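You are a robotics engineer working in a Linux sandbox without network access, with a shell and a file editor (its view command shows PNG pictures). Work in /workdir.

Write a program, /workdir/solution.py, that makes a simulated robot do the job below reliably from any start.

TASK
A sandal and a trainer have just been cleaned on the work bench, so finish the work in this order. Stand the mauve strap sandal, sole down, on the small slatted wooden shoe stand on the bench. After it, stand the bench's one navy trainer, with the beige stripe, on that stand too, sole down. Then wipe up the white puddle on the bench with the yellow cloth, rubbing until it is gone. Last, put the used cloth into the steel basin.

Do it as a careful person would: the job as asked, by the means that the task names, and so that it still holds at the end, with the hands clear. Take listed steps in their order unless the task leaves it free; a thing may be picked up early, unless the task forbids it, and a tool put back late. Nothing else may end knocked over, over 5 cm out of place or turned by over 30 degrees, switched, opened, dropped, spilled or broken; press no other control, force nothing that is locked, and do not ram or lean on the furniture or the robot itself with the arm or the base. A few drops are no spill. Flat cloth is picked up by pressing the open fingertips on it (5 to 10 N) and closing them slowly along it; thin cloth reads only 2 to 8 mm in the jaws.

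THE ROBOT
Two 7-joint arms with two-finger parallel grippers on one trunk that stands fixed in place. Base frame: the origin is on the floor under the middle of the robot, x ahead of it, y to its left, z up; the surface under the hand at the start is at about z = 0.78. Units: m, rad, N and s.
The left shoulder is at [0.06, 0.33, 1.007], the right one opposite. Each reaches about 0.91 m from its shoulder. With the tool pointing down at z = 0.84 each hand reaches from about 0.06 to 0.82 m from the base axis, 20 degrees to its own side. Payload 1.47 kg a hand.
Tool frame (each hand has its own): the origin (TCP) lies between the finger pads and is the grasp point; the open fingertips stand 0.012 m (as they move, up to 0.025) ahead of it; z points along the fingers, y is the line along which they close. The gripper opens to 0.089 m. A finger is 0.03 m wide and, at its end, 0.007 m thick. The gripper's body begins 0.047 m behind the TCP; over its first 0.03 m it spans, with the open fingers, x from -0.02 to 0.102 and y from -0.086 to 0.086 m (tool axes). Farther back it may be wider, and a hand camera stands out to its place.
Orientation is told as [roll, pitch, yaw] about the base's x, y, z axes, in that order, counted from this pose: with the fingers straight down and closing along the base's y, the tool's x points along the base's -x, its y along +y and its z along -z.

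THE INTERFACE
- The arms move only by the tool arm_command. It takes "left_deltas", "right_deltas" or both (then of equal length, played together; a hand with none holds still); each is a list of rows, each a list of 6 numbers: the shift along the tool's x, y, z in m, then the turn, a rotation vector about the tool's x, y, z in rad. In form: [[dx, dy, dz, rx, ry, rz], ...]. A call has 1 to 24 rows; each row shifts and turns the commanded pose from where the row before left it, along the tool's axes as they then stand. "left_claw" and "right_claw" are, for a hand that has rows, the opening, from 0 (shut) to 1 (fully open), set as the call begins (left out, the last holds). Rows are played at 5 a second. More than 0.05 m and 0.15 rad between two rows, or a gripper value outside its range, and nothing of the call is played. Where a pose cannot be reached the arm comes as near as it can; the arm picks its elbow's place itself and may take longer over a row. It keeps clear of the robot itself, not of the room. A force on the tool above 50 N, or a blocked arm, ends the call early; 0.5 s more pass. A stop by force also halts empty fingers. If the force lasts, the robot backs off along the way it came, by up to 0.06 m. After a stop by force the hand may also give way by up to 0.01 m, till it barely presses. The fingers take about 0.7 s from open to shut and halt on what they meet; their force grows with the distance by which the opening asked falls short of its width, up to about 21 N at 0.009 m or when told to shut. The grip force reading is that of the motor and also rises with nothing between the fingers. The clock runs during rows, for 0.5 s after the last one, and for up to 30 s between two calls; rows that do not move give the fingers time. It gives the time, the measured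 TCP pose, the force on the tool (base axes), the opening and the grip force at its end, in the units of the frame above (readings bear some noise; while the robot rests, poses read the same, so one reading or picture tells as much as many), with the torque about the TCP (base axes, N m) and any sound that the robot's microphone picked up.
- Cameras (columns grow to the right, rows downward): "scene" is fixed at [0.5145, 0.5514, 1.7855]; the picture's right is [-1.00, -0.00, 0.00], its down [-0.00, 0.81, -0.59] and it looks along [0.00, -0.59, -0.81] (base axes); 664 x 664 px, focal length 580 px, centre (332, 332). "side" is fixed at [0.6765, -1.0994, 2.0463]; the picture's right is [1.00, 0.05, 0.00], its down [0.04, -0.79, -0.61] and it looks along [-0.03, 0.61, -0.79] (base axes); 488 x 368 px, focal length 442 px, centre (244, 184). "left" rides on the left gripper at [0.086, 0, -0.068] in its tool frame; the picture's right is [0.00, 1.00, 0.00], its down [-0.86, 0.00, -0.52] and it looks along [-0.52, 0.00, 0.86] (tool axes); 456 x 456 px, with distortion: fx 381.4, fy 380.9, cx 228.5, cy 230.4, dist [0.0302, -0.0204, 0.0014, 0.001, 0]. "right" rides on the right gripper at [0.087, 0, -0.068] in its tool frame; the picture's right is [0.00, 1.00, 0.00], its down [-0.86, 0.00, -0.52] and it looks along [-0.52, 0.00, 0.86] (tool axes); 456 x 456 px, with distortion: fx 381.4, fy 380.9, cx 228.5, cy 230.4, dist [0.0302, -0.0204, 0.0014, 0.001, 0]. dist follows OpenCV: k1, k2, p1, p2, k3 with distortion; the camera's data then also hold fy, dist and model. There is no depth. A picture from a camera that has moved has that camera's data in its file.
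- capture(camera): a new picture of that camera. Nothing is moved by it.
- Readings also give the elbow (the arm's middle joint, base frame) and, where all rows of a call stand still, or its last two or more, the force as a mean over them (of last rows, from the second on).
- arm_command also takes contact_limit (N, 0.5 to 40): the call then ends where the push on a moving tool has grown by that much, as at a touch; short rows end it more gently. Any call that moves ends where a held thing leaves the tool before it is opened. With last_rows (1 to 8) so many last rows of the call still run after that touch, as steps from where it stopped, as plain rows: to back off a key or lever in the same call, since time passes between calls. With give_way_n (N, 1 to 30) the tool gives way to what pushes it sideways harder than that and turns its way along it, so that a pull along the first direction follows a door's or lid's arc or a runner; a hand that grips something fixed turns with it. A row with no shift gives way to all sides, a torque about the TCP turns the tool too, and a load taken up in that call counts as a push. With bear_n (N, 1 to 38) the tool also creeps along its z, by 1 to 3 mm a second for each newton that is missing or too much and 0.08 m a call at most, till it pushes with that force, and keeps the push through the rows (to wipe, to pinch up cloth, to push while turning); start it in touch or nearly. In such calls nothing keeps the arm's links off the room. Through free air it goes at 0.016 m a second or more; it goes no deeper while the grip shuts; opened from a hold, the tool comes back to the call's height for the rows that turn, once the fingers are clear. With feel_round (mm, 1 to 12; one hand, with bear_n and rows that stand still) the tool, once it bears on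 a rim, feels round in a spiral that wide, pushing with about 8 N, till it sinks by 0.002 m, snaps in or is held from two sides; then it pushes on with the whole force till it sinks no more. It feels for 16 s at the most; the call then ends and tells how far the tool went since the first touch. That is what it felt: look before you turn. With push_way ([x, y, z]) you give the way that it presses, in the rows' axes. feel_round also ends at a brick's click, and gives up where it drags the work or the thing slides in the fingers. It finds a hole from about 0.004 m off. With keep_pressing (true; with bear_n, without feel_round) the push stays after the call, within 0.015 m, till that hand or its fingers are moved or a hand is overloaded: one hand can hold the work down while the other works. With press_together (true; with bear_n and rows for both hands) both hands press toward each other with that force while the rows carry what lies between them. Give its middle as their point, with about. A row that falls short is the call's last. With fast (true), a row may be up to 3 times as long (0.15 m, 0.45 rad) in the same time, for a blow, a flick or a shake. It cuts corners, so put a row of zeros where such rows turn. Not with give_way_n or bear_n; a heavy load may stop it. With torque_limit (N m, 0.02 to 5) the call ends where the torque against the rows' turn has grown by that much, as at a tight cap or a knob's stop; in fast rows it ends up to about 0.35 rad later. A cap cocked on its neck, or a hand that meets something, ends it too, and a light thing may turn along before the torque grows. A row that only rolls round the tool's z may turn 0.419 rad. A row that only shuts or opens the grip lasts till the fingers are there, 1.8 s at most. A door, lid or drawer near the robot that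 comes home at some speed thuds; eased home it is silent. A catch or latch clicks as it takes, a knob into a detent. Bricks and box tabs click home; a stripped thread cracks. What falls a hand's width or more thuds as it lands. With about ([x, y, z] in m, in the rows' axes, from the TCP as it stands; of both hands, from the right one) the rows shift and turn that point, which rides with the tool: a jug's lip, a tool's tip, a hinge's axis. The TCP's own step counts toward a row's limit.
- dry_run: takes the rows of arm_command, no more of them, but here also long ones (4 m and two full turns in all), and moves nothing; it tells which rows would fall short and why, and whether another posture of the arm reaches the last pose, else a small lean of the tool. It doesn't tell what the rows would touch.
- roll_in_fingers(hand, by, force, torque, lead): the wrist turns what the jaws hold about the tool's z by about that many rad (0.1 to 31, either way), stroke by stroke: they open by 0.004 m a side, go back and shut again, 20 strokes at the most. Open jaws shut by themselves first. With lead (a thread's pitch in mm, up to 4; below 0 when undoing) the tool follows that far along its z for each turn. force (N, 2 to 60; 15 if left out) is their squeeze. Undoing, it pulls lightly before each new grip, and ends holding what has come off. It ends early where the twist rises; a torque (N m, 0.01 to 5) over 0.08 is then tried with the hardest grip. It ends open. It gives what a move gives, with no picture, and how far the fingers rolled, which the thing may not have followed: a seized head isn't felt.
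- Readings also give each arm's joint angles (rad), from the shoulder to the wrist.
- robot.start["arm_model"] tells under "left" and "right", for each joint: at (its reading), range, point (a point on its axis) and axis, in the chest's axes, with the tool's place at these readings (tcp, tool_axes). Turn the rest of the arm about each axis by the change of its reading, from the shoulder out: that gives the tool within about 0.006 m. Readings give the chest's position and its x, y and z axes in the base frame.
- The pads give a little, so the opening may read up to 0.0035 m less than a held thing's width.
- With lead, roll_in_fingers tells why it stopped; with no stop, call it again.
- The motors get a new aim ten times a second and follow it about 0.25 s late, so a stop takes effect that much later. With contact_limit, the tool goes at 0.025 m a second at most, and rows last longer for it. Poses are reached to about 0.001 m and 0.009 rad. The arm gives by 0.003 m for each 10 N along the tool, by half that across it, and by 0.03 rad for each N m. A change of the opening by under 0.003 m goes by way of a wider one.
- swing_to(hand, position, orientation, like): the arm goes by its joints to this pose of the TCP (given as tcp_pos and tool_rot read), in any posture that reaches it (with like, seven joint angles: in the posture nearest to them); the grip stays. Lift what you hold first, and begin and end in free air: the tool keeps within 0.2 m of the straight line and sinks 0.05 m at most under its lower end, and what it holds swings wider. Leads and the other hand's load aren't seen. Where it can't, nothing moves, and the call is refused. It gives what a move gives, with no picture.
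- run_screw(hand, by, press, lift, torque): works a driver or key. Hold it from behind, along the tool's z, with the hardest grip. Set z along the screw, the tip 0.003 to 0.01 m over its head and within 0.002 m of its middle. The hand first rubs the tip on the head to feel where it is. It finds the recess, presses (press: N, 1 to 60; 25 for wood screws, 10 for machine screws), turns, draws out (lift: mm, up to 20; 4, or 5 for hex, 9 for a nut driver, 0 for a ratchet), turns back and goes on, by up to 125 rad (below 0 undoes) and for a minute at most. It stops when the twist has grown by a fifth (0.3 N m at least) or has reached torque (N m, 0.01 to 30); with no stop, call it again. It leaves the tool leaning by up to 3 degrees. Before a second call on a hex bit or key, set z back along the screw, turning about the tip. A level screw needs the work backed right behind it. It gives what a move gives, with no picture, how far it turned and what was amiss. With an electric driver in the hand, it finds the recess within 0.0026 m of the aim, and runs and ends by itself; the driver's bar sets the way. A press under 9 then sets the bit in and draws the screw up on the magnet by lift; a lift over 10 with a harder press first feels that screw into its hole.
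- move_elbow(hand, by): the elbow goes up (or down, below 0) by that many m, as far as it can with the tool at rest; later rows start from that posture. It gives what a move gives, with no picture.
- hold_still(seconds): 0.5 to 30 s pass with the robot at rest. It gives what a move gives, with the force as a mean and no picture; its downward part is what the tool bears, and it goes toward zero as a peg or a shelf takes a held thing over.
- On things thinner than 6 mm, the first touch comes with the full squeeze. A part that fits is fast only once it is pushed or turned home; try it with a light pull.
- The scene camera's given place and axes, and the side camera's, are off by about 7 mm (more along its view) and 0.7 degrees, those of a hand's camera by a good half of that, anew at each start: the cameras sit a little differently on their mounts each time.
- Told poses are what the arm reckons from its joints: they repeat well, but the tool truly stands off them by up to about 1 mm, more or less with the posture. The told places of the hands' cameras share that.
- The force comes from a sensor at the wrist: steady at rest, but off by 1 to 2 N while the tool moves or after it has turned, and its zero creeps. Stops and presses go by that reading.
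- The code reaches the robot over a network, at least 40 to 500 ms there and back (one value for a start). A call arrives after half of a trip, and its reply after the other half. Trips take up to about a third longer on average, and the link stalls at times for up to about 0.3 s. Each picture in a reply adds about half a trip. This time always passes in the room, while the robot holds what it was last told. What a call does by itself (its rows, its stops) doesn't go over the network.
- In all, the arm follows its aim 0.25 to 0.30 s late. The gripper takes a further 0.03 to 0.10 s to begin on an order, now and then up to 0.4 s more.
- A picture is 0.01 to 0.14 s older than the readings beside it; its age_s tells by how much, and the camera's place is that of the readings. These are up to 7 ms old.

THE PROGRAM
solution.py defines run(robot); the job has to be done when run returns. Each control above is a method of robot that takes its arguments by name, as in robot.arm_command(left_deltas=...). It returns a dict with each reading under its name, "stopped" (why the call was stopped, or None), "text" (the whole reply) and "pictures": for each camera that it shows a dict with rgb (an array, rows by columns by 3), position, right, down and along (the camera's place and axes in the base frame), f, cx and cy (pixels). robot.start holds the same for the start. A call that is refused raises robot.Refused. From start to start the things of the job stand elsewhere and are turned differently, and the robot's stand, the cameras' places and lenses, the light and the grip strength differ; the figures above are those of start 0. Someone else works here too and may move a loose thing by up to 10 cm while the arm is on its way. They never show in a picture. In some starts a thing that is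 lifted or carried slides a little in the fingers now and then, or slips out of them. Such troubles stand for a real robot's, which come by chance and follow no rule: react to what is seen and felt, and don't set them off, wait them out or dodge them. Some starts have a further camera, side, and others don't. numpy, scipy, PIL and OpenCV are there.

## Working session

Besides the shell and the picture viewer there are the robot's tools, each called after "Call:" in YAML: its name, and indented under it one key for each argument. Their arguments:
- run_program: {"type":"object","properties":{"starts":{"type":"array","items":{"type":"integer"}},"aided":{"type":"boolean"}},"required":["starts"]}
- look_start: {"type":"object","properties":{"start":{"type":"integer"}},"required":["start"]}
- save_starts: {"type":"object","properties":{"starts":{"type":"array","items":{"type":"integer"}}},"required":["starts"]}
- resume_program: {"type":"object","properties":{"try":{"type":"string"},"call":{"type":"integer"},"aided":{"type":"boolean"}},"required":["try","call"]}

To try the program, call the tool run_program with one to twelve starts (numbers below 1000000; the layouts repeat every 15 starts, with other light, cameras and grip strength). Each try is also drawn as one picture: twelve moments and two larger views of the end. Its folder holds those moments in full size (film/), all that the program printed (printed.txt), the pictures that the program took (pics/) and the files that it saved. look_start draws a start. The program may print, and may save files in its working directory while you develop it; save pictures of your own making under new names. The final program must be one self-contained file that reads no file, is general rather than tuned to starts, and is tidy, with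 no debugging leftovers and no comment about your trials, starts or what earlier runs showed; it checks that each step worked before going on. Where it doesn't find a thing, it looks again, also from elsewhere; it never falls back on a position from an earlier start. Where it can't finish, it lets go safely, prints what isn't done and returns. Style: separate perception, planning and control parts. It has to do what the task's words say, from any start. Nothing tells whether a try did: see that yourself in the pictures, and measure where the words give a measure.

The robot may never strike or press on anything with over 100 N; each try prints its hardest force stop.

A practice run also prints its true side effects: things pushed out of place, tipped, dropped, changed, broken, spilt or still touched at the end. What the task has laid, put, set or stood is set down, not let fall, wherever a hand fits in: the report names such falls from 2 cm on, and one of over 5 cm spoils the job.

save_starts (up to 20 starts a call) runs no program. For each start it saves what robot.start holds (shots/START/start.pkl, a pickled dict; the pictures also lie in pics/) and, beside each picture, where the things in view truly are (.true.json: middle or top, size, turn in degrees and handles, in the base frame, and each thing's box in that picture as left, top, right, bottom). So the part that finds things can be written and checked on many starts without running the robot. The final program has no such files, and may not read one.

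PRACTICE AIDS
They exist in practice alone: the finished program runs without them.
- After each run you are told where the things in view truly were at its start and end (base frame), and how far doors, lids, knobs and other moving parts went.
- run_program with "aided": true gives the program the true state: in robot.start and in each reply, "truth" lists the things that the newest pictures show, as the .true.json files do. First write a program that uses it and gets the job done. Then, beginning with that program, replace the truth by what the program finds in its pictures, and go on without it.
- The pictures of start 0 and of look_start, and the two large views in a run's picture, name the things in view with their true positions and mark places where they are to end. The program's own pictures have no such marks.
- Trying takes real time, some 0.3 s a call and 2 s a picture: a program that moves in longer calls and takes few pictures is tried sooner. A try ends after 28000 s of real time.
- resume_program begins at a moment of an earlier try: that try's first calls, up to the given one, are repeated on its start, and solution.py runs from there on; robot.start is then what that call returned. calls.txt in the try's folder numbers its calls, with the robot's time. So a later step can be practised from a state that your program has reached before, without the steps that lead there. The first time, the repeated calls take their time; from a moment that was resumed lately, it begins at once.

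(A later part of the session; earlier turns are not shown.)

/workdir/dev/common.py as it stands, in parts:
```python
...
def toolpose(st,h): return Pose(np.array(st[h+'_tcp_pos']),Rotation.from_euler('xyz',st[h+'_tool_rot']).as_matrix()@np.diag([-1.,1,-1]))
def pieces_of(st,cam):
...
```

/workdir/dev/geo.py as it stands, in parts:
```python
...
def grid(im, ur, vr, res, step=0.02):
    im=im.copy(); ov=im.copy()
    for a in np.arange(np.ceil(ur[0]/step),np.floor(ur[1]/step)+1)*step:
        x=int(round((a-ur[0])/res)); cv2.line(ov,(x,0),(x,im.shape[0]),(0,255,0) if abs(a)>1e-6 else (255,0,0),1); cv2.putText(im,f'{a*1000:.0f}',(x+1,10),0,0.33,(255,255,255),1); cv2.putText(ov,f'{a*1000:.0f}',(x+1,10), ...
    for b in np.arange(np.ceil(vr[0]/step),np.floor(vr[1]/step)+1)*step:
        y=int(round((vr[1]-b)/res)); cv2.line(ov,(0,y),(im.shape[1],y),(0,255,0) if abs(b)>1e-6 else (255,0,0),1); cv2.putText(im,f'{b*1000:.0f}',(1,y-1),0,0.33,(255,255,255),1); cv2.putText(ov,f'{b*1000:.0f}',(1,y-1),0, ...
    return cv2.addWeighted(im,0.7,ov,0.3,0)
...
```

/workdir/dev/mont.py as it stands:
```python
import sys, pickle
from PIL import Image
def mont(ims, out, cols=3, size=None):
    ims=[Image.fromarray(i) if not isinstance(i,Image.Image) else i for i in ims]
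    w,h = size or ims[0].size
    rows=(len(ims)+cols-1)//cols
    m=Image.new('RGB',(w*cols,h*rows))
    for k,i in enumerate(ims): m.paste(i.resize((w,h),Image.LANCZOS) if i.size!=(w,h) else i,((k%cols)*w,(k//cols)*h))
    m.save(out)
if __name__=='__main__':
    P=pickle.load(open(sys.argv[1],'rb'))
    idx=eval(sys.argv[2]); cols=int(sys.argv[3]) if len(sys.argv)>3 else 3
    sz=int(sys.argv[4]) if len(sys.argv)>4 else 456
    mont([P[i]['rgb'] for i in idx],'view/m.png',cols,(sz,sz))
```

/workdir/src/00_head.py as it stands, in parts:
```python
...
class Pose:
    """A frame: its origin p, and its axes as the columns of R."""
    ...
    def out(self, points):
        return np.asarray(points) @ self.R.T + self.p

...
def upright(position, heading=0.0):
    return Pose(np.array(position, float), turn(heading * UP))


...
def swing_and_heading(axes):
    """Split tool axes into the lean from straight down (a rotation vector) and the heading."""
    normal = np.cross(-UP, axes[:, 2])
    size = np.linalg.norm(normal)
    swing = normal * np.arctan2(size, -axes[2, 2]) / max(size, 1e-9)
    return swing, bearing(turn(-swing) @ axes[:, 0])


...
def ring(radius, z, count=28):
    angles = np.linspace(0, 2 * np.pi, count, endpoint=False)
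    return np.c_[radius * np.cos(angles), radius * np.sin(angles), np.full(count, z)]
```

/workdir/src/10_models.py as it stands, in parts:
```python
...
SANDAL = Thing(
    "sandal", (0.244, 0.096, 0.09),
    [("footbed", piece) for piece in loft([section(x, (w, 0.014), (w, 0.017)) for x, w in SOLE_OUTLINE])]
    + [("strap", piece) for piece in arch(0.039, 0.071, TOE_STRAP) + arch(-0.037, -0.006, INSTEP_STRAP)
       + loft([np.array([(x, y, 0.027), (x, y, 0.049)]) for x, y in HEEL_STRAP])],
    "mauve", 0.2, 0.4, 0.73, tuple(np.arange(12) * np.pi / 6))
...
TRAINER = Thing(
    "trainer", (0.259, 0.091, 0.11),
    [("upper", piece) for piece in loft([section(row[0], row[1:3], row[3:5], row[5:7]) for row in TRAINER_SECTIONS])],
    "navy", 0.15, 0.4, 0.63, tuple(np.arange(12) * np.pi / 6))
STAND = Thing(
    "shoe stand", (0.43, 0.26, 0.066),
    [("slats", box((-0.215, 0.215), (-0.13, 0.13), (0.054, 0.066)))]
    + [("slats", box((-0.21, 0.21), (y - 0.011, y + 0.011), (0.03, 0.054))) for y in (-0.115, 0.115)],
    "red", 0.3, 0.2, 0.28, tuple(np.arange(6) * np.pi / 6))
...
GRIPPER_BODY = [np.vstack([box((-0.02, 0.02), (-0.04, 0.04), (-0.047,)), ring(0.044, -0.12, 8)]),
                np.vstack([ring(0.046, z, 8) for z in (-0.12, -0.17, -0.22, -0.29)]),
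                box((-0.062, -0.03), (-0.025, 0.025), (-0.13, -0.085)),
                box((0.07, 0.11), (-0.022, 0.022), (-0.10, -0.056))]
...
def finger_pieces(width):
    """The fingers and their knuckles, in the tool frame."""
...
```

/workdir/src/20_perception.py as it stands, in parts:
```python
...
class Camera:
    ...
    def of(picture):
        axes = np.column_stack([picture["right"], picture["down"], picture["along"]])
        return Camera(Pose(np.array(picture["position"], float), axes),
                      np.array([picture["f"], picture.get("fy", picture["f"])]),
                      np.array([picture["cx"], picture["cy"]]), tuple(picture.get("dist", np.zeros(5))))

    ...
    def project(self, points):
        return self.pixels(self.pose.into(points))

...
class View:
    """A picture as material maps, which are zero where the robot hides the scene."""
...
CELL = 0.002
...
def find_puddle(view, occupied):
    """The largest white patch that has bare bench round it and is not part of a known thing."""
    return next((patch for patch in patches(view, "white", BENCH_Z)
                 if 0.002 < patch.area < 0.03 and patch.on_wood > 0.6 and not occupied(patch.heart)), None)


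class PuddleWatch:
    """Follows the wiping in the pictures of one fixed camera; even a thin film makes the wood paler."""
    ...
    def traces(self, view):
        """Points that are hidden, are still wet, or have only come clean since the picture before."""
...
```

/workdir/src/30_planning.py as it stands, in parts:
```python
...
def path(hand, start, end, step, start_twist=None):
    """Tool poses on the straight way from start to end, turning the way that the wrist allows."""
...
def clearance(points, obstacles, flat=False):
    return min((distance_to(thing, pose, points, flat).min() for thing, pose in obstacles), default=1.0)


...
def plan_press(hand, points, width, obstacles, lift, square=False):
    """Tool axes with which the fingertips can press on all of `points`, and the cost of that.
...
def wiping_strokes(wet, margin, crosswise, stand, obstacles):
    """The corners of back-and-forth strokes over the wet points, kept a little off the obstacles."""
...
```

Call:
run_program:
  starts: [20,23,22,19,24,26]
  aided: true

```text
start 20: the program ran to its end; ended at 250 s after 104 calls; force stops 0; side effects: none; picture: runs/007_start20/film.png
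truly, at the start (base frame, m): mauve sandal middle [0.768, 0.291, 0.798], turned 99.0 degrees; slatted shoe stand top [0.857, -0.025, 0.846], turned -90.0 degrees; navy trainer middle [0.6, 0.16, 0.836], turned -90.0 degrees; yellow cloth middle [0.625, -0.175, 0.796], its own corners [[0.545, -0.161, 0.781], [0.619, -0.229, 0.78], [0.722, -0.212, 0.815], [0.599, -0.127, 0.802]], 21% lying open; steel basin middle [0.714, -0.407, 0.819], turned 179.0 degrees; black school shoe middle [0.811, 0.587, 0.822], turned -89.0 degrees; black school shoe middle [0.822, 0.701, 0.823], turned -87.0 degrees
truly, at the end (base frame, m): mauve sandal middle [0.85, 0.129, 0.864], turned 90.0 degrees; slatted shoe stand top [0.857, -0.025, 0.846], turned -90.0 degrees; navy trainer middle [0.837, -0.172, 0.902], turned -90.0 degrees; yellow cloth middle [0.717, -0.404, 0.804], its own corners [[0.714, -0.459, 0.785], [0.77, -0.413, 0.792], [0.66, -0.393, 0.784], [0.733, -0.444, 0.815]], 13% lying open; steel basin middle [0.714, -0.407, 0.819], turned 179.0 degrees
truly, parts that move: small spray bottle trigger turns from 0 (shut) to 20 (open) degrees: -0 at the start, -0 to -0 on the way, -0 at the end

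start 23: the program ran to its end; ended at 213 s after 92 calls; force stops 0; side effects: none; picture: runs/007_start23/film.png
truly, at the start (base frame, m): mauve sandal middle [0.75, 0.442, 0.798], turned 52.0 degrees; slatted shoe stand top [0.857, 0.075, 0.846], turned -90.0 degrees; navy trainer middle [0.6, 0.26, 0.836], turned -90.0 degrees; yellow cloth middle [0.625, -0.075, 0.796], its own corners [[0.545, -0.06, 0.781], [0.619, -0.129, 0.78], [0.722, -0.112, 0.815], [0.599, -0.027, 0.802]], 21% lying open; steel basin middle [0.8, -0.27, 0.819], turned -90.0 degrees
truly, at the end (base frame, m): mauve sandal middle [0.85, 0.035, 0.864], turned 99.0 degrees; slatted shoe stand top [0.857, 0.075, 0.846], turned -90.0 degrees; navy trainer middle [0.839, 0.224, 0.902], turned -90.0 degrees; yellow cloth middle [0.809, -0.256, 0.804], its own corners [[0.838, -0.221, 0.784], [0.811, -0.242, 0.784], [0.89, -0.274, 0.793], [0.792, -0.219, 0.797]], 13% lying open; steel basin middle [0.8, -0.27, 0.819], turned -90.0 degrees
truly, parts that move: right bench drawer slides from 0 (shut) to 320 (open) mm: 0 at the start, 0 to 0 on the way, 0 at the end

start 22: the program ran to its end; ended at 248 s after 96 calls; force stops 0; side effects: none; picture: runs/007_start22/film.png
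truly, at the start (base frame, m): mauve sandal middle [0.616, 0.183, 0.798], turned -99.0 degrees; slatted shoe stand top [0.707, -0.175, 0.846], turned -90.0 degrees; navy trainer middle [0.45, 0.01, 0.836], turned -90.0 degrees; yellow cloth middle [0.475, -0.325, 0.796], its own corners [[0.395, -0.31, 0.781], [0.469, -0.379, 0.78], [0.572, -0.362, 0.815], [0.449, -0.277, 0.802]], 21% lying open; steel basin middle [0.828, -0.595, 0.819], turned -131.0 degrees
truly, at the end (base frame, m): mauve sandal middle [0.706, -0.033, 0.864], turned -80.0 degrees; slatted shoe stand top [0.707, -0.175, 0.846], turned -90.0 degrees; navy trainer middle [0.707, -0.203, 0.902], turned -90.0 degrees; yellow cloth middle [0.837, -0.585, 0.813], its own corners [[0.74, -0.566, 0.794], [0.883, -0.583, 0.784], [0.885, -0.548, 0.785], [0.802, -0.533, 0.794]], 11% lying open; steel basin middle [0.828, -0.595, 0.819], turned -131.0 degrees
truly, parts that move: small spray bottle trigger turns from 0 (shut) to 20 (open) degrees: -0 at the start, -0 to -0 on the way, -0 at the end

start 19: the program ran to its end; ended at 256 s after 95 calls; force stops 0; side effects: none; picture: runs/007_start19/film.png
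truly, at the start (base frame, m): mauve sandal middle [0.591, 0.305, 0.798], turned 88.0 degrees; slatted shoe stand top [0.757, -0.025, 0.846], turned -90.0 degrees; navy trainer middle [0.5, 0.16, 0.836], turned -90.0 degrees; yellow cloth middle [0.525, -0.175, 0.796], its own corners [[0.445, -0.16, 0.781], [0.519, -0.229, 0.78], [0.622, -0.212, 0.815], [0.499, -0.127, 0.802]], 21% lying open; steel basin middle [0.626, -0.399, 0.819], turned 7.0 degrees; sandal toe strap middle [0.536, 0.307, 0.814], its own corners [[0.55, 0.259, 0.786], [0.554, 0.354, 0.786], [0.522, 0.355, 0.786], [0.518, 0.26, 0.786]], 70% lying open; sandal instep strap middle [0.612, 0.297, 0.843], its own corners [[0.626, 0.264, 0.804], [0.629, 0.34, 0.804], [0.599, 0.341, 0.804], [0.596, 0.265, 0.804]], 51% lying open; sandal heel strap middle [0.674, 0.299, 0.818], its own corners [[0.63, 0.264, 0.807], [0.633, 0.34, 0.807], [0.633, 0.34, 0.829], [0.63, 0.264, 0.829]], 24% lying open
truly, at the end (base frame, m): mauve sandal middle [0.765, 0.097, 0.864], turned 95.0 degrees; slatted shoe stand top [0.757, -0.025, 0.846], turned -90.0 degrees; navy trainer middle [0.758, -0.08, 0.902], turned -89.0 degrees; yellow cloth middle [0.634, -0.394, 0.8], its own corners [[0.657, -0.393, 0.784], [0.585, -0.362, 0.785], [0.658, -0.446, 0.784], [0.695, -0.395, 0.79]], 15% lying open; steel basin middle [0.626, -0.399, 0.819], turned 7.0 degrees
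truly, parts that move: small spray bottle trigger turns from 0 (shut) to 20 (open) degrees: -0 at the start, -0 to -0 on the way, -0 at the end

start 24: the program ran to its end; ended at 228 s after 92 calls; force stops 0; side effects: none; picture: runs/007_start24/film.png
truly, at the start (base frame, m): mauve sandal middle [0.54, 0.629, 0.798], turned 57.0 degrees; slatted shoe stand top [0.707, 0.225, 0.846], turned -90.0 degrees; navy trainer middle [0.45, 0.41, 0.836], turned -90.0 degrees; yellow cloth middle [0.475, 0.075, 0.796], its own corners [[0.395, 0.09, 0.781], [0.469, 0.021, 0.78], [0.572, 0.038, 0.815], [0.449, 0.123, 0.802]], 21% lying open; steel basin middle [0.769, -0.25, 0.819], turned -177.0 degrees; sandal toe strap middle [0.494, 0.659, 0.814], its own corners [[0.481, 0.61, 0.786], [0.533, 0.69, 0.786], [0.506, 0.707, 0.786], [0.455, 0.627, 0.786]], 72% lying open; sandal instep strap middle [0.554, 0.611, 0.844], its own corners [[0.549, 0.576, 0.804], [0.591, 0.64, 0.804], [0.566, 0.656, 0.804], [0.524, 0.592, 0.804]], 52% lying open
truly, at the end (base frame, m): mauve sandal middle [0.707, 0.377, 0.864], turned 102.0 degrees; slatted shoe stand top [0.707, 0.225, 0.846], turned -90.0 degrees; navy trainer middle [0.706, 0.198, 0.902], turned -90.0 degrees; yellow cloth middle [0.775, -0.248, 0.804], its own corners [[0.801, -0.267, 0.787], [0.754, -0.218, 0.784], [0.812, -0.269, 0.786], [0.835, -0.241, 0.815]], 12% lying open; steel basin middle [0.769, -0.25, 0.819], turned -177.0 degrees
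truly, parts that move: small spray bottle trigger turns from 0 (shut) to 20 (open) degrees: -0 at the start, -0 to -0 on the way, -0 at the end; light switch rocker turns from -7 (shut) to 7 (open) degrees: 7 at the start, 7 to 7 on the way, 7 at the end

start 26: the program ran to its end; ended at 393 s after 156 calls; force stops 0; side effects: none; picture: runs/007_start26/film.png
truly, at the start (base frame, m): mauve sandal middle [0.598, 0.314, 0.798], turned -55.0 degrees; slatted shoe stand top [0.707, -0.075, 0.846], turned -90.0 degrees; navy trainer middle [0.45, 0.11, 0.836], turned -90.0 degrees; yellow cloth middle [0.475, -0.225, 0.796], its own corners [[0.395, -0.21, 0.781], [0.469, -0.279, 0.78], [0.572, -0.262, 0.815], [0.449, -0.177, 0.802]], 21% lying open; steel basin middle [0.615, -0.438, 0.819], turned 91.0 degrees; sandal heel strap middle [0.529, 0.268, 0.819], its own corners [[0.542, 0.323, 0.807], [0.586, 0.26, 0.807], [0.586, 0.26, 0.829], [0.542, 0.323, 0.829]], 25% lying open; sandal instep strap middle [0.576, 0.307, 0.843], its own corners [[0.545, 0.325, 0.804], [0.59, 0.263, 0.804], [0.614, 0.28, 0.804], [0.57, 0.343, 0.804]], 52% lying open; slatted shoe stand middle [0.707, -0.075, 0.813], turned -90.0 degrees
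truly, at the end (base frame, m): mauve sandal middle [0.706, 0.073, 0.864], turned -90.0 degrees; slatted shoe stand top [0.707, -0.075, 0.846], turned -90.0 degrees; navy trainer middle [0.708, -0.105, 0.902], turned -83.0 degrees; yellow cloth middle [0.62, -0.44, 0.803], its own corners [[0.647, -0.432, 0.784], [0.601, -0.415, 0.784], [0.669, -0.47, 0.787], [0.656, -0.396, 0.794]], 13% lying open; steel basin middle [0.615, -0.438, 0.819], turned 91.0 degrees
truly, parts that move: small spray bottle trigger turns from 0 (shut) to 20 (open) degrees: -0 at the start, -0 to -0 on the way, -0 at the end
Not done: traces of the puddle still show
```

```bash
cd /workdir; ls -l --time-style=full-iso runs/00[567]*/film.png runs/007*/log.txt | awk '{print $7,$9}' | cut -c1-8,19-; grep -v "^   " runs/007_start26/log.txt | cut -c1-150; grep -h "STOP" runs/007*/log.txt | grep -v "as much as\|changed by" | cut -c1-250; grep -h "reach" runs/007*/log.txt | cut -c1-250
```

```text
00:00:00 runs/005_start0/film.png
00:00:00 runs/005_start1/film.png
00:00:00 runs/006_start12/film.png
00:00:00 runs/006_start2/film.png
00:00:00 runs/006_start5/film.png
00:00:00 runs/006_start6/film.png
00:00:00 runs/006_start7/film.png
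00:00:00 runs/006_start8/film.png
00:00:00 runs/007_start19/film.png
10:31:18 runs/007_start19/log.txt
00:00:00 runs/007_start20/film.png
10:29:58 runs/007_start20/log.txt
00:00:00 runs/007_start22/film.png
10:32:16 runs/007_start22/log.txt
00:00:00 runs/007_start23/film.png
10:28:29 runs/007_start23/log.txt
00:00:00 runs/007_start24/film.png
10:30:15 runs/007_start24/log.txt
00:00:00 runs/007_start26/film.png
11:01:16 runs/007_start26/log.txt
[17] sight shoe stand [ 0.71  -0.068  0.78 ] 90deg m0.90 k0.95 a0.94 s1.00 ERR [-7.  3.  0.] -180 tilt None
[17] sight shoe stand [ 0.71  -0.068  0.78 ] 90deg m0.89 k0.95 a0.94 s1.00 ERR [-7.  3.  0.] -180 tilt None
[23] sight shoe stand [ 0.708 -0.075  0.78 ] 90deg m0.44 k0.60 a1.00 s0.95 ERR [0. 1. 0.] -180 tilt 0
[23] sight sandal [0.597 0.328 0.78 ] 34deg m0.80 k0.65 a0.85 s1.00 ERR [ 7. 12.  0.] -1 tilt 0
[23] sight trainer [0.447 0.117 0.78 ] -0deg m0.72 k0.65 a0.98 s1.00 ERR [-3.  7.  0.] -0 tilt 0
[23] sight basin [ 0.615 -0.452  0.78 ] 0deg m1.00 k1.00 a0.72 s1.00 ERR [ 0. 14.  0.] 179 tilt 0
[23] sight sandal [0.597 0.328 0.78 ] 34deg m0.80 k0.66 a0.85 s1.00 ERR [ 7. 12.  0.] -1 tilt 0
[29] sight sandal [0.599 0.315 0.78 ] 35deg m0.94 k0.41 a0.82 s1.00 ERR [ 1. -0.  0.] 0 tilt 0
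[29] plan left hold hd 0 lean -10.0>-10.0 slot [0.15  0.    0.066] -90 cost 2.19
[35] hover sandal [0.598 0.314 0.78 ] 35deg m0.93 k0.52 a0.83 s0.85 ERR [0. 0. 0.] 0 tilt 0
[47] recheck shoe stand [ 0.707 -0.076  0.78 ] 90deg m0.91 k0.96 a0.95 s1.00 ERR [ 1. -0.  0.] -180 tilt 0 False
[53] set down True
[58] sight sandal [0.707 0.071 0.846] 0deg m0.92 k0.39 a0.49 s1.00 ERR [ 1. -2.  0.] 0 tilt 0
[58] sight trainer [0.447 0.117 0.78 ] -0deg m0.76 k0.67 a0.97 s1.00 ERR [-3.  7.  0.] -0 tilt 0
[69] sight trainer [0.45  0.112 0.78 ] 1deg m0.78 k0.59 a0.93 s1.00 ERR [-0.  2.  0.] 1 tilt 0
[69] plan right hold hd 0 lean -10.0>-10.0 slot [-0.03   0.     0.066] -90 cost 0.90
[74] hover trainer [0.453 0.11  0.78 ] 1deg m0.86 k0.74 a0.81 s0.71 ERR [3. 0. 0.] 1 tilt 0
[83] set down False
[87] sight trainer [0.426 0.118 0.78 ] -0deg m0.69 k0.59 a0.96 s1.00 ERR [-6.  5.  0.] 1 tilt 0
[91] sight trainer [0.43  0.114 0.78 ] 1deg m0.77 k0.57 a0.84 s1.00 ERR [-2.  1.  0.] 2 tilt 0
[91] plan right hold hd 0 lean -10.0>-10.0 slot [-0.03   0.     0.066] -90 cost 0.94
[96] hover trainer [0.437 0.112 0.78 ] 0deg m0.86 k0.75 a0.78 s0.71 ERR [5. 0. 0.] 1 tilt 0
[109] recheck shoe stand [ 0.708 -0.077  0.78 ] 90deg m0.56 k0.61 a0.97 s0.92 ERR [2. 1. 0.] -180 tilt 0 False
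[111] set down True
[116] sight trainer [ 0.705 -0.102  0.846] 2deg m0.84 k0.73 a0.94 s1.00 ERR [1. 2. 0.] 1 tilt 0
[121] sight basin [ 0.616 -0.451  0.78 ] 0deg m1.00 k1.00 a0.71 s1.00 ERR [-0. 14.  0.] 179 tilt 0
[127] sight basin [ 0.616 -0.437  0.78 ] 0deg m1.00 k1.00 a0.96 s1.00 ERR [-1. -1.  0.] 179 tilt 0
[130] puddle right [ 0.48  -0.058  0.78 ] 0.0067 [0.44  0.164 0.98 ]
[134] cloth [ 0.474 -0.226  0.78 ] 0.0219 0.0785
[152] rub 0.0785 8
[168] traces 2410
[168] rub 0.7537 12
[192] traces 2839
[192] rub 1.4128 12
[218] traces 5
[218] rub 1.7153 12
[242] traces 5
[242] rub 1.6637 12
[266] traces 5
[266] rub 1.7153 12
[290] traces 5
[290] rub 1.6637 12
[315] traces 5
[315] rub 1.7153 12
[339] traces 5
[339] rub 1.6637 12
[363] traces 5
[363] drop 0.0000 [ 0.616 -0.437  0.82 ]
[371] recheck basin [ 0.616 -0.461  0.78 ] 0deg m0.67 k0.83 a0.80 s1.00 ERR [-0. 23.  0.] 179 tilt 0 False
[389] in basin [-0.081 -0.045 -0.032]
```

```bash
cd /workdir && awk '/\[74\] hover/,/\[116\]/' runs/007_start26/log.txt | cut -c1-230 | sed 's/ q\[[^]]*\]//' ; grep -n "pic" runs/007_start26/log.txt | tail -22 | tr -s ' \n' ' '; cat > dev/t_watch.py <<'E'
from common import *
r=sys.argv[1]; idx=eval(sys.argv[2])
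P=pickle.load(open(f'/workdir/runs/{r}/pics.pkl','rb'))
V=lambda i: View(P[i]['rgb'],Camera.of(P[i]),pieces_of(P[i]['state'],'scene'))
v=V(idx[0]); pud=find_puddle(v,lambda p:False); w=PuddleWatch(v,pud); ims=[]; ims2=[]
show=lambda m,k=400: np.repeat(np.clip(128+k*m,0,255).astype(np.uint8)[...,None],3,2)
for i in idx[1:]:
    vi=V(i); tr=w.traces(vi); px=vi.camera.project(w.grid).astype(np.float32)
    ims.append(cv2.remap(P[i]['rgb'],px[...,0],px[...,1],1)[::-1,::-1].copy())
    d=show(w.last-w.first); 
    for t in tr[:200 if len(tr)<200 else 0]:
        a,b=np.round((t-w.grid[0,0])[:2]/CELL).astype(int); d[a,b]=(255,0,0)
    ims2.append(d[::-1,::-1].copy()); print(i,len(tr),np.round(tr.mean(0)-pud.heart,3) if len(tr) else '')
mont(ims+ims2,'/workdir/view/m.png',len(ims),(360,360))
E
```

```text
[74] hover trainer [0.453 0.11  0.78 ] 1deg m0.86 k0.74 a0.81 s0.71 ERR [3. 0. 0.] 1 tilt 0
      76 arm_ r  p[0.4368, 0.1102, 0.8961] w0.0889 F[0.4, 0.2, 0.1]  
      79 arm_ r {'contact_limit': 5} p[0.4369, 0.1105, 0.8411] w0.0889 F[0.0, 0.2, 0.0]  
      81 arm_ r {'right_claw': 0.0} p[0.4369, 0.111, 0.8415] w0.078 F[0.3, 0.8, 0.1]  
      83 arm_ r  p[0.422, 0.1106, 0.8792] w0.064 F[-0.3, 0.5, 0.1]  
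[83] set down False
      84 arm_ r {'contact_limit': 5} p[0.422, 0.1107, 0.8792] w0.064 F[-0.1, 0.1, 0.2] STOP stopped in row 1 (right hand): the force on the tool changed by as much as was asked; t
      85 arm_ r {'right_claw': 1.0} p[0.422, 0.1107, 0.8792] w0.0889 F[-0.1, 0.0, -0.1]  
      87 arm_ r  p[0.4222, 0.1106, 1.011] w0.0889 F[-0.2, 0.1, -0.2]  
   pic 11 scene
[87] sight trainer [0.426 0.118 0.78 ] -0deg m0.69 k0.59 a0.96 s1.00 ERR [-6.  5.  0.] 1 tilt 0
      91 arm_ r  p[0.4056, 0.0913, 1.0701] w0.0889 F[-0.2, 0.0, -0.2]  
   pic 12 right
[91] sight trainer [0.43  0.114 0.78 ] 1deg m0.77 k0.57 a0.84 s1.00 ERR [-2.  1.  0.] 2 tilt 0
[91] plan right hold hd 0 lean -10.0>-10.0 slot [-0.03   0.     0.066] -90 cost 0.94
      94 arm_ r  p[0.4184, 0.1135, 1.0101] w0.0889 F[-0.1, 0.0, 0.0]  
      96 arm_ r  p[0.4183, 0.1126, 0.9158] w0.0889 F[-0.1, 0.2, 0.0]  
   pic 13 right
[96] hover trainer [0.437 0.112 0.78 ] 0deg m0.86 k0.75 a0.78 s0.71 ERR [5. 0. 0.] 1 tilt 0
      97 arm_ r  p[0.4186, 0.1118, 0.8961] w0.0889 F[-0.1, 0.2, -0.1]  
      100 arm_ r {'contact_limit': 5} p[0.4184, 0.1111, 0.8412] w0.0889 F[-0.1, 0.0, 0.0]  
      102 arm_ r {'right_claw': 0.0} p[0.4184, 0.1121, 0.8416] w0.078 F[0.4, -0.2, 0.0]  
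      104 arm_ r  p[0.4181, 0.1122, 0.8792] w0.0776 F[-0.1, -0.3, -2.4]  
      109 arm_ r  p[0.6948, -0.1063, 0.9452] w0.0768 F[-0.2, -0.1, -2.5]  
   pic 14 scene
[109] recheck shoe stand [ 0.708 -0.077  0.78 ] 90deg m0.56 k0.61 a0.97 s0.92 ERR [2. 1. 0.] -180 tilt 0 False
      111 arm_ r {'contact_limit': 5} p[0.6954, -0.1066, 0.9139] w0.0768 F[-0.3, 0.1, -1.2] STOP stopped in row 5 (right hand): the force on the tool changed by as much as was ask
[111] set down True
      112 arm_ r {'right_claw': 1.0} p[0.6954, -0.1065, 0.9141] w0.0889 F[0.0, 0.2, -0.1]  
      114 arm_ r  p[0.695, -0.1063, 1.0105] w0.0889 F[0.2, 0.0, 0.0]  
      116 arm_ r  p[0.6758, -0.1164, 1.1366] w0.0889 F[0.0, 0.0, -0.2]  
   pic 15 right
[116] sight trainer [ 0.705 -0.102  0.846] 2deg m0.84 k0.73 a0.94 s1.00 ERR [1. 2. 0.] 1 tilt 0
73: pic 14 scene 80: pic 15 right 83: pic 16 scene 84: pic 17 scene 86: pic 18 scene 87: pic 19 scene 89: pic 20 right 92: pic 21 right 94: pic 22 scene 96: pic 23 right 100: pic 24 right 112: pic 25 scene 122: pic 26 scene 132: pic 27 scene 142: pic 28 scene 152: pic 29 scene 162: pic 30 scene 172: pic 31 scene 182: pic 32 scene 192: pic 33 scene 197: pic 34 scene 204: pic 35 right 
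```

```bash
cd /workdir/dev && python3 t_watch.py 007_start26 "[19,25,26,27,28,33]"
```

```text
25 2407 [-0.003  0.004 -0.   ]
26 2839 [-0.004  0.008 -0.   ]
27 6 [0.115 0.003 0.   ]
28 6 [0.115 0.003 0.   ]
33 6 [0.115 0.003 0.   ]
```

View /workdir/view/m.png

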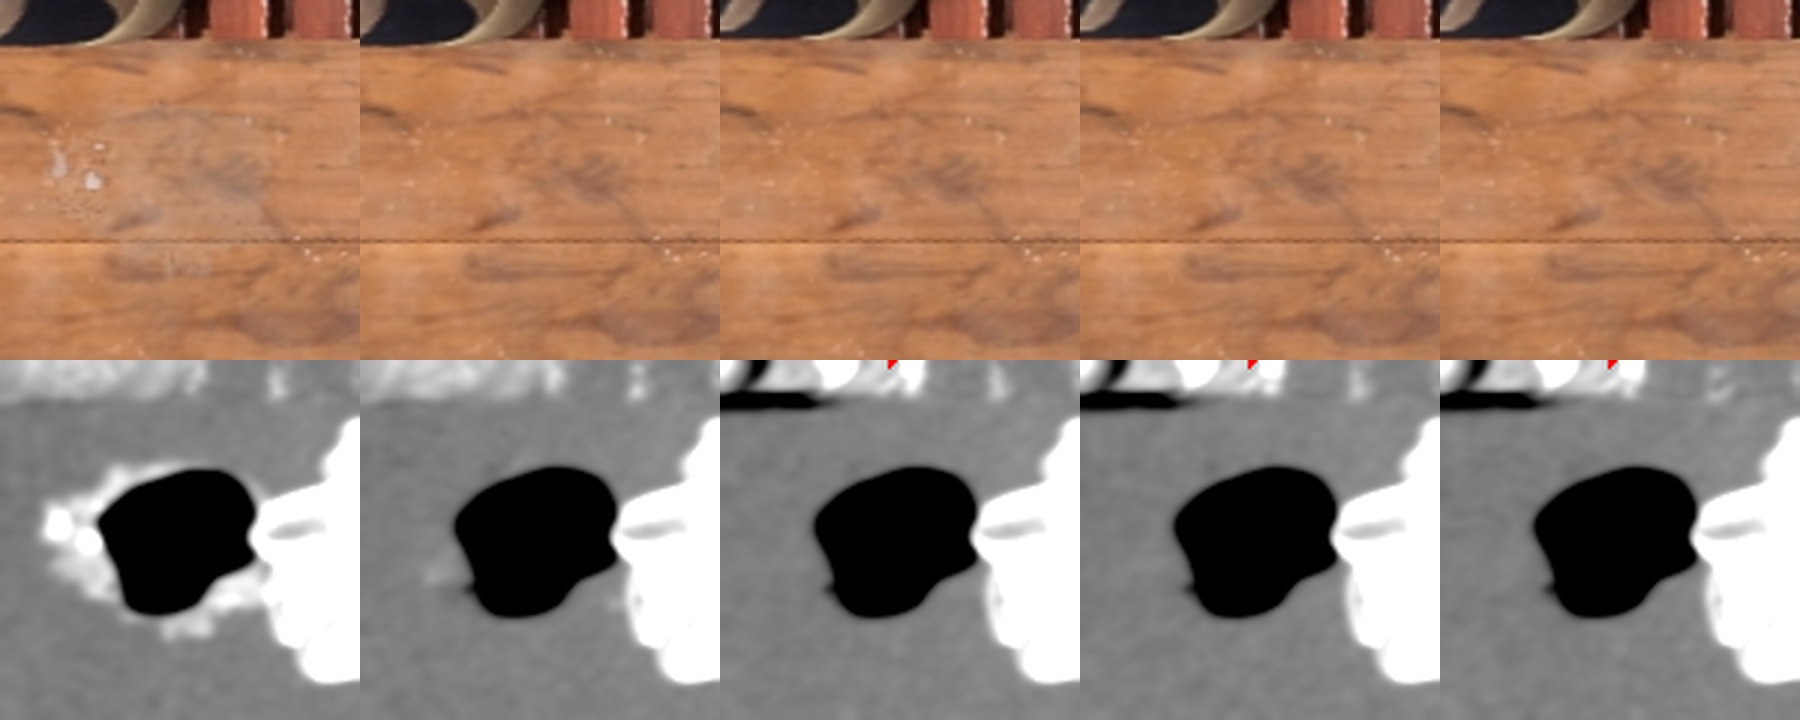

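```bash
cd /workdir && awk '/\[168\] rub/,/\[242\] traces/' runs/007_start26/log.txt | cut -c1-200; ls runs/007_start26/film; python3 - <<'E'
import pickle,sys,numpy as np
sys.path.insert(0,'/workdir/dev')
from common import *
st=upright((0.708,-0.075,0.78),np.pi/2); tr=upright((0.705,-0.102,0.846),0.03); sa=upright((0.707,0.071,0.846),0)
ob=[(STAND,st),(TRAINER,tr),(SANDAL,sa)]
wet=ring(0.05,0.78)+[0.485,-0.06,0]
for m,cw in ((-0.015,0),(0,1),(0.01,0),(0.01,1)):
    w=wiping_strokes(wet,m,cw,st,ob); c,ax=plan_press('right',w,0,ob,0.15)
    sw,hd=swing_and_heading(ax); print(m,round(c,2),np.round(np.degrees(sw)),round(np.degrees(hd)),w[:,0].max().round(3), [round(min(clearance(Pose(p-0.025*ax[:,2],ax).out(pc),ob) for p in w),3) for pc in GRIPPER_BODY+finger_pieces(0)])
E
```

```text
[168] rub 0.7537 12
      173 arm_ r  p[0.4765, -0.061, 0.8439] w0.0051 F[-0.4, -0.1, 0.0] q[0.216, 0.19, 0.358, 2.248, -0.119, 0.578, -0.965]  
      175 arm_ r {'contact_limit': 4} p[0.4772, -0.0601, 0.8124] w0.0051 F[0.3, 0.5, 1.9] q[0.232, 0.265, 0.335, 2.262, -0.175, 0.492, -0.923] STOP stopped in row 5 (right hand): the force on the tool
      181 arm_ r {'bear_n': 7} p[0.5185, -0.0594, 0.8085] w0.0051 F[-0.2, 1.6, 5.5] q[0.208, 0.37, 0.325, 2.124, -0.208, 0.529, -0.948]  
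      186 arm_ r {'bear_n': 7} p[0.4763, -0.0616, 0.8082] w0.0051 F[-1.8, -1.4, 7.0] q[0.202, 0.274, 0.363, 2.267, -0.201, 0.485, -0.904]  
      187 arm_ r {'bear_n': 7} p[0.4763, -0.0616, 0.8082] w0.0051 F[-1.9, -1.5, 7.1] q[0.202, 0.274, 0.363, 2.267, -0.201, 0.483, -0.904]  
      189 arm_ r  p[0.4766, -0.0621, 0.9774] w0.0051 F[0.1, 0.0, -0.4] q[0.152, -0.024, 0.417, 2.073, 0.014, 0.949, -1.061]  
      192 arm_ r  p[0.4393, 0.1636, 0.978] w0.0051 F[0.2, 0.1, -0.2] q[0.607, 0.572, 0.45, 1.278, -0.244, 1.34, 0.133]  
   pic 26 scene
[192] traces 2839
[192] rub 1.4128 12
      196 arm_ r  p[0.4774, -0.061, 0.8422] w0.0051 F[0.0, 0.2, 0.1] q[0.166, 0.199, 0.407, 2.248, -0.131, 0.572, -0.962]  
      198 arm_ r {'contact_limit': 4} p[0.4777, -0.0604, 0.8119] w0.0051 F[0.5, 0.4, 1.7] q[0.185, 0.272, 0.38, 2.262, -0.192, 0.492, -0.918] STOP stopped in row 5 (right hand): the force on the tool 
      204 arm_ r {'bear_n': 7} p[0.4858, -0.0324, 0.8083] w0.0051 F[0.5, 1.9, 6.0] q[0.225, 0.342, 0.382, 2.178, -0.244, 0.508, -0.843]  
      209 arm_ r {'bear_n': 7} p[0.4333, -0.1222, 0.8084] w0.0051 F[2.3, 0.0, 6.7] q[0.058, 0.08, 0.44, 2.531, -0.049, 0.391, -1.087]  
      213 arm_ r {'bear_n': 7} p[0.4771, -0.0591, 0.8081] w0.0051 F[-2.4, 0.9, 7.9] q[0.14, 0.286, 0.426, 2.262, -0.229, 0.483, -0.89]  
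      215 arm_ r  p[0.4768, -0.0603, 0.9769] w0.0051 F[0.1, -0.2, -0.8] q[0.08, -0.019, 0.489, 2.07, 0.019, 0.949, -1.066]  
      218 arm_ r  p[0.4395, 0.1638, 0.9793] w0.0051 F[0.1, -0.2, -0.1] q[0.579, 0.586, 0.501, 1.264, -0.279, 1.358, 0.15]  
   pic 27 scene
[218] traces 5
[218] rub 1.7153 12
      222 arm_ r  p[0.4746, -0.0639, 0.8433] w0.0047 F[0.2, -0.3, -0.1] q[0.148, 0.134, 0.412, 2.386, -0.141, 0.358, -0.684]  
      224 arm_ r {'contact_limit': 4} p[0.4753, -0.0631, 0.8121] w0.0051 F[0.2, 0.2, 1.7] q[0.185, 0.222, 0.361, 2.393, -0.251, 0.272, -0.602] STOP stopped in row 5 (right hand): the force on the tool
      229 arm_ r {'bear_n': 7} p[0.4727, -0.05, 0.809] w0.0051 F[-2.1, -0.4, 6.7] q[0.22, 0.244, 0.349, 2.372, -0.293, 0.274, -0.541]  
      235 arm_ r {'bear_n': 7} p[0.4729, -0.1245, 0.8091] w0.0051 F[2.5, 0.1, 8.0] q[0.016, 0.143, 0.419, 2.522, -0.115, 0.206, -0.829]  
      237 arm_ r {'bear_n': 7} p[0.4741, -0.0636, 0.8091] w0.0051 F[-1.6, -1.5, 7.0] q[0.15, 0.23, 0.389, 2.395, -0.298, 0.267, -0.562]  
      239 arm_ r  p[0.474, -0.064, 0.9778] w0.0047 F[-0.1, -0.2, -0.3] q[0.075, -0.133, 0.482, 2.227, 0.089, 0.757, -0.855]  
      242 arm_ r  p[0.4384, 0.1635, 0.9772] w0.0047 F[-0.1, 0.0, -0.4] q[0.536, 0.593, 0.562, 1.279, -0.311, 1.351, 0.166]  
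   pic 28 scene
[242] traces 5
00_0s.png
01_25s.png
02_58s.png
03_87s.png
04_121s.png
05_139s.png
06_168s.png
07_218s.png
08_283s.png
09_332s.png
10_363s.png
11_393s.png
-0.015 0.67 [ 4. -7.  0.] 77 0.52 [np.float64(0.02), np.float64(0.028), np.float64(0.049), np.float64(0.03), np.float64(0.051), np.float64(0.054), np.float64(0.042), np.float64(0.02)]
0 1.81 [  9. -13.   0.] 92 0.535 [np.float64(0.016), np.float64(0.029), np.float64(0.038), np.float64(0.042), np.float64(0.039), np.float64(0.045), np.float64(0.033), np.float64(0.016)]
0.01 0.74 [ 4. -7.  0.] 78 0.521 [np.float64(0.02), np.float64(0.028), np.float64(0.051), np.float64(0.027), np.float64(0.051), np.float64(0.054), np.float64(0.042), np.float64(0.02)]
0.01 1.75 [  9. -13.   0.] 78 0.537 [np.float64(0.017), np.float64(0.028), np.float64(0.045), np.float64(0.025), np.float64(0.038), np.float64(0.045), np.float64(0.032), np.float64(0.017)]
```

```bash
cd /workdir && python3 - <<'E'
import pickle,sys,numpy as np
sys.path.insert(0,'/workdir/dev')
from common import *
ims=[]
for r in ('007_start26','007_start20','007_start24','007_start19','007_start22','007_start23','006_start12','006_start6'):
    P=pickle.load(open(f'/workdir/runs/{r}/pics.pkl','rb'))
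    c=[p for p in P if p['cam']=='scene' and p['state']['right_gripper_width']<0.02]
    for p in (c[0],c[-1])[:1 if len(ims)>3 else 2]:
        cam=Camera.of(p); T=toolpose(p['state'],'right'); ctr=cam.project(T.out([0,0,-0.07])); k=4; h=50
        M=np.array([[k,0,-k*(ctr[0]-h)],[0,k,-k*(ctr[1]-h)]]); im=cv2.warpAffine(p['rgb'],M,(2*h*k,2*h*k),flags=cv2.INTER_CUBIC)
        for pc in finger_pieces(p['state']['right_gripper_width'])+GRIPPER_BODY:
            px=(cam.project(T.out(pc))-ctr+h)*k; cv2.polylines(im,[cv2.convexHull(px.astype(np.int32))],True,(0,255,0),1)
        ims.append(im)
mont(ims[:8],'/workdir/view/m.png',4)
E
```

```text
(no output)
```

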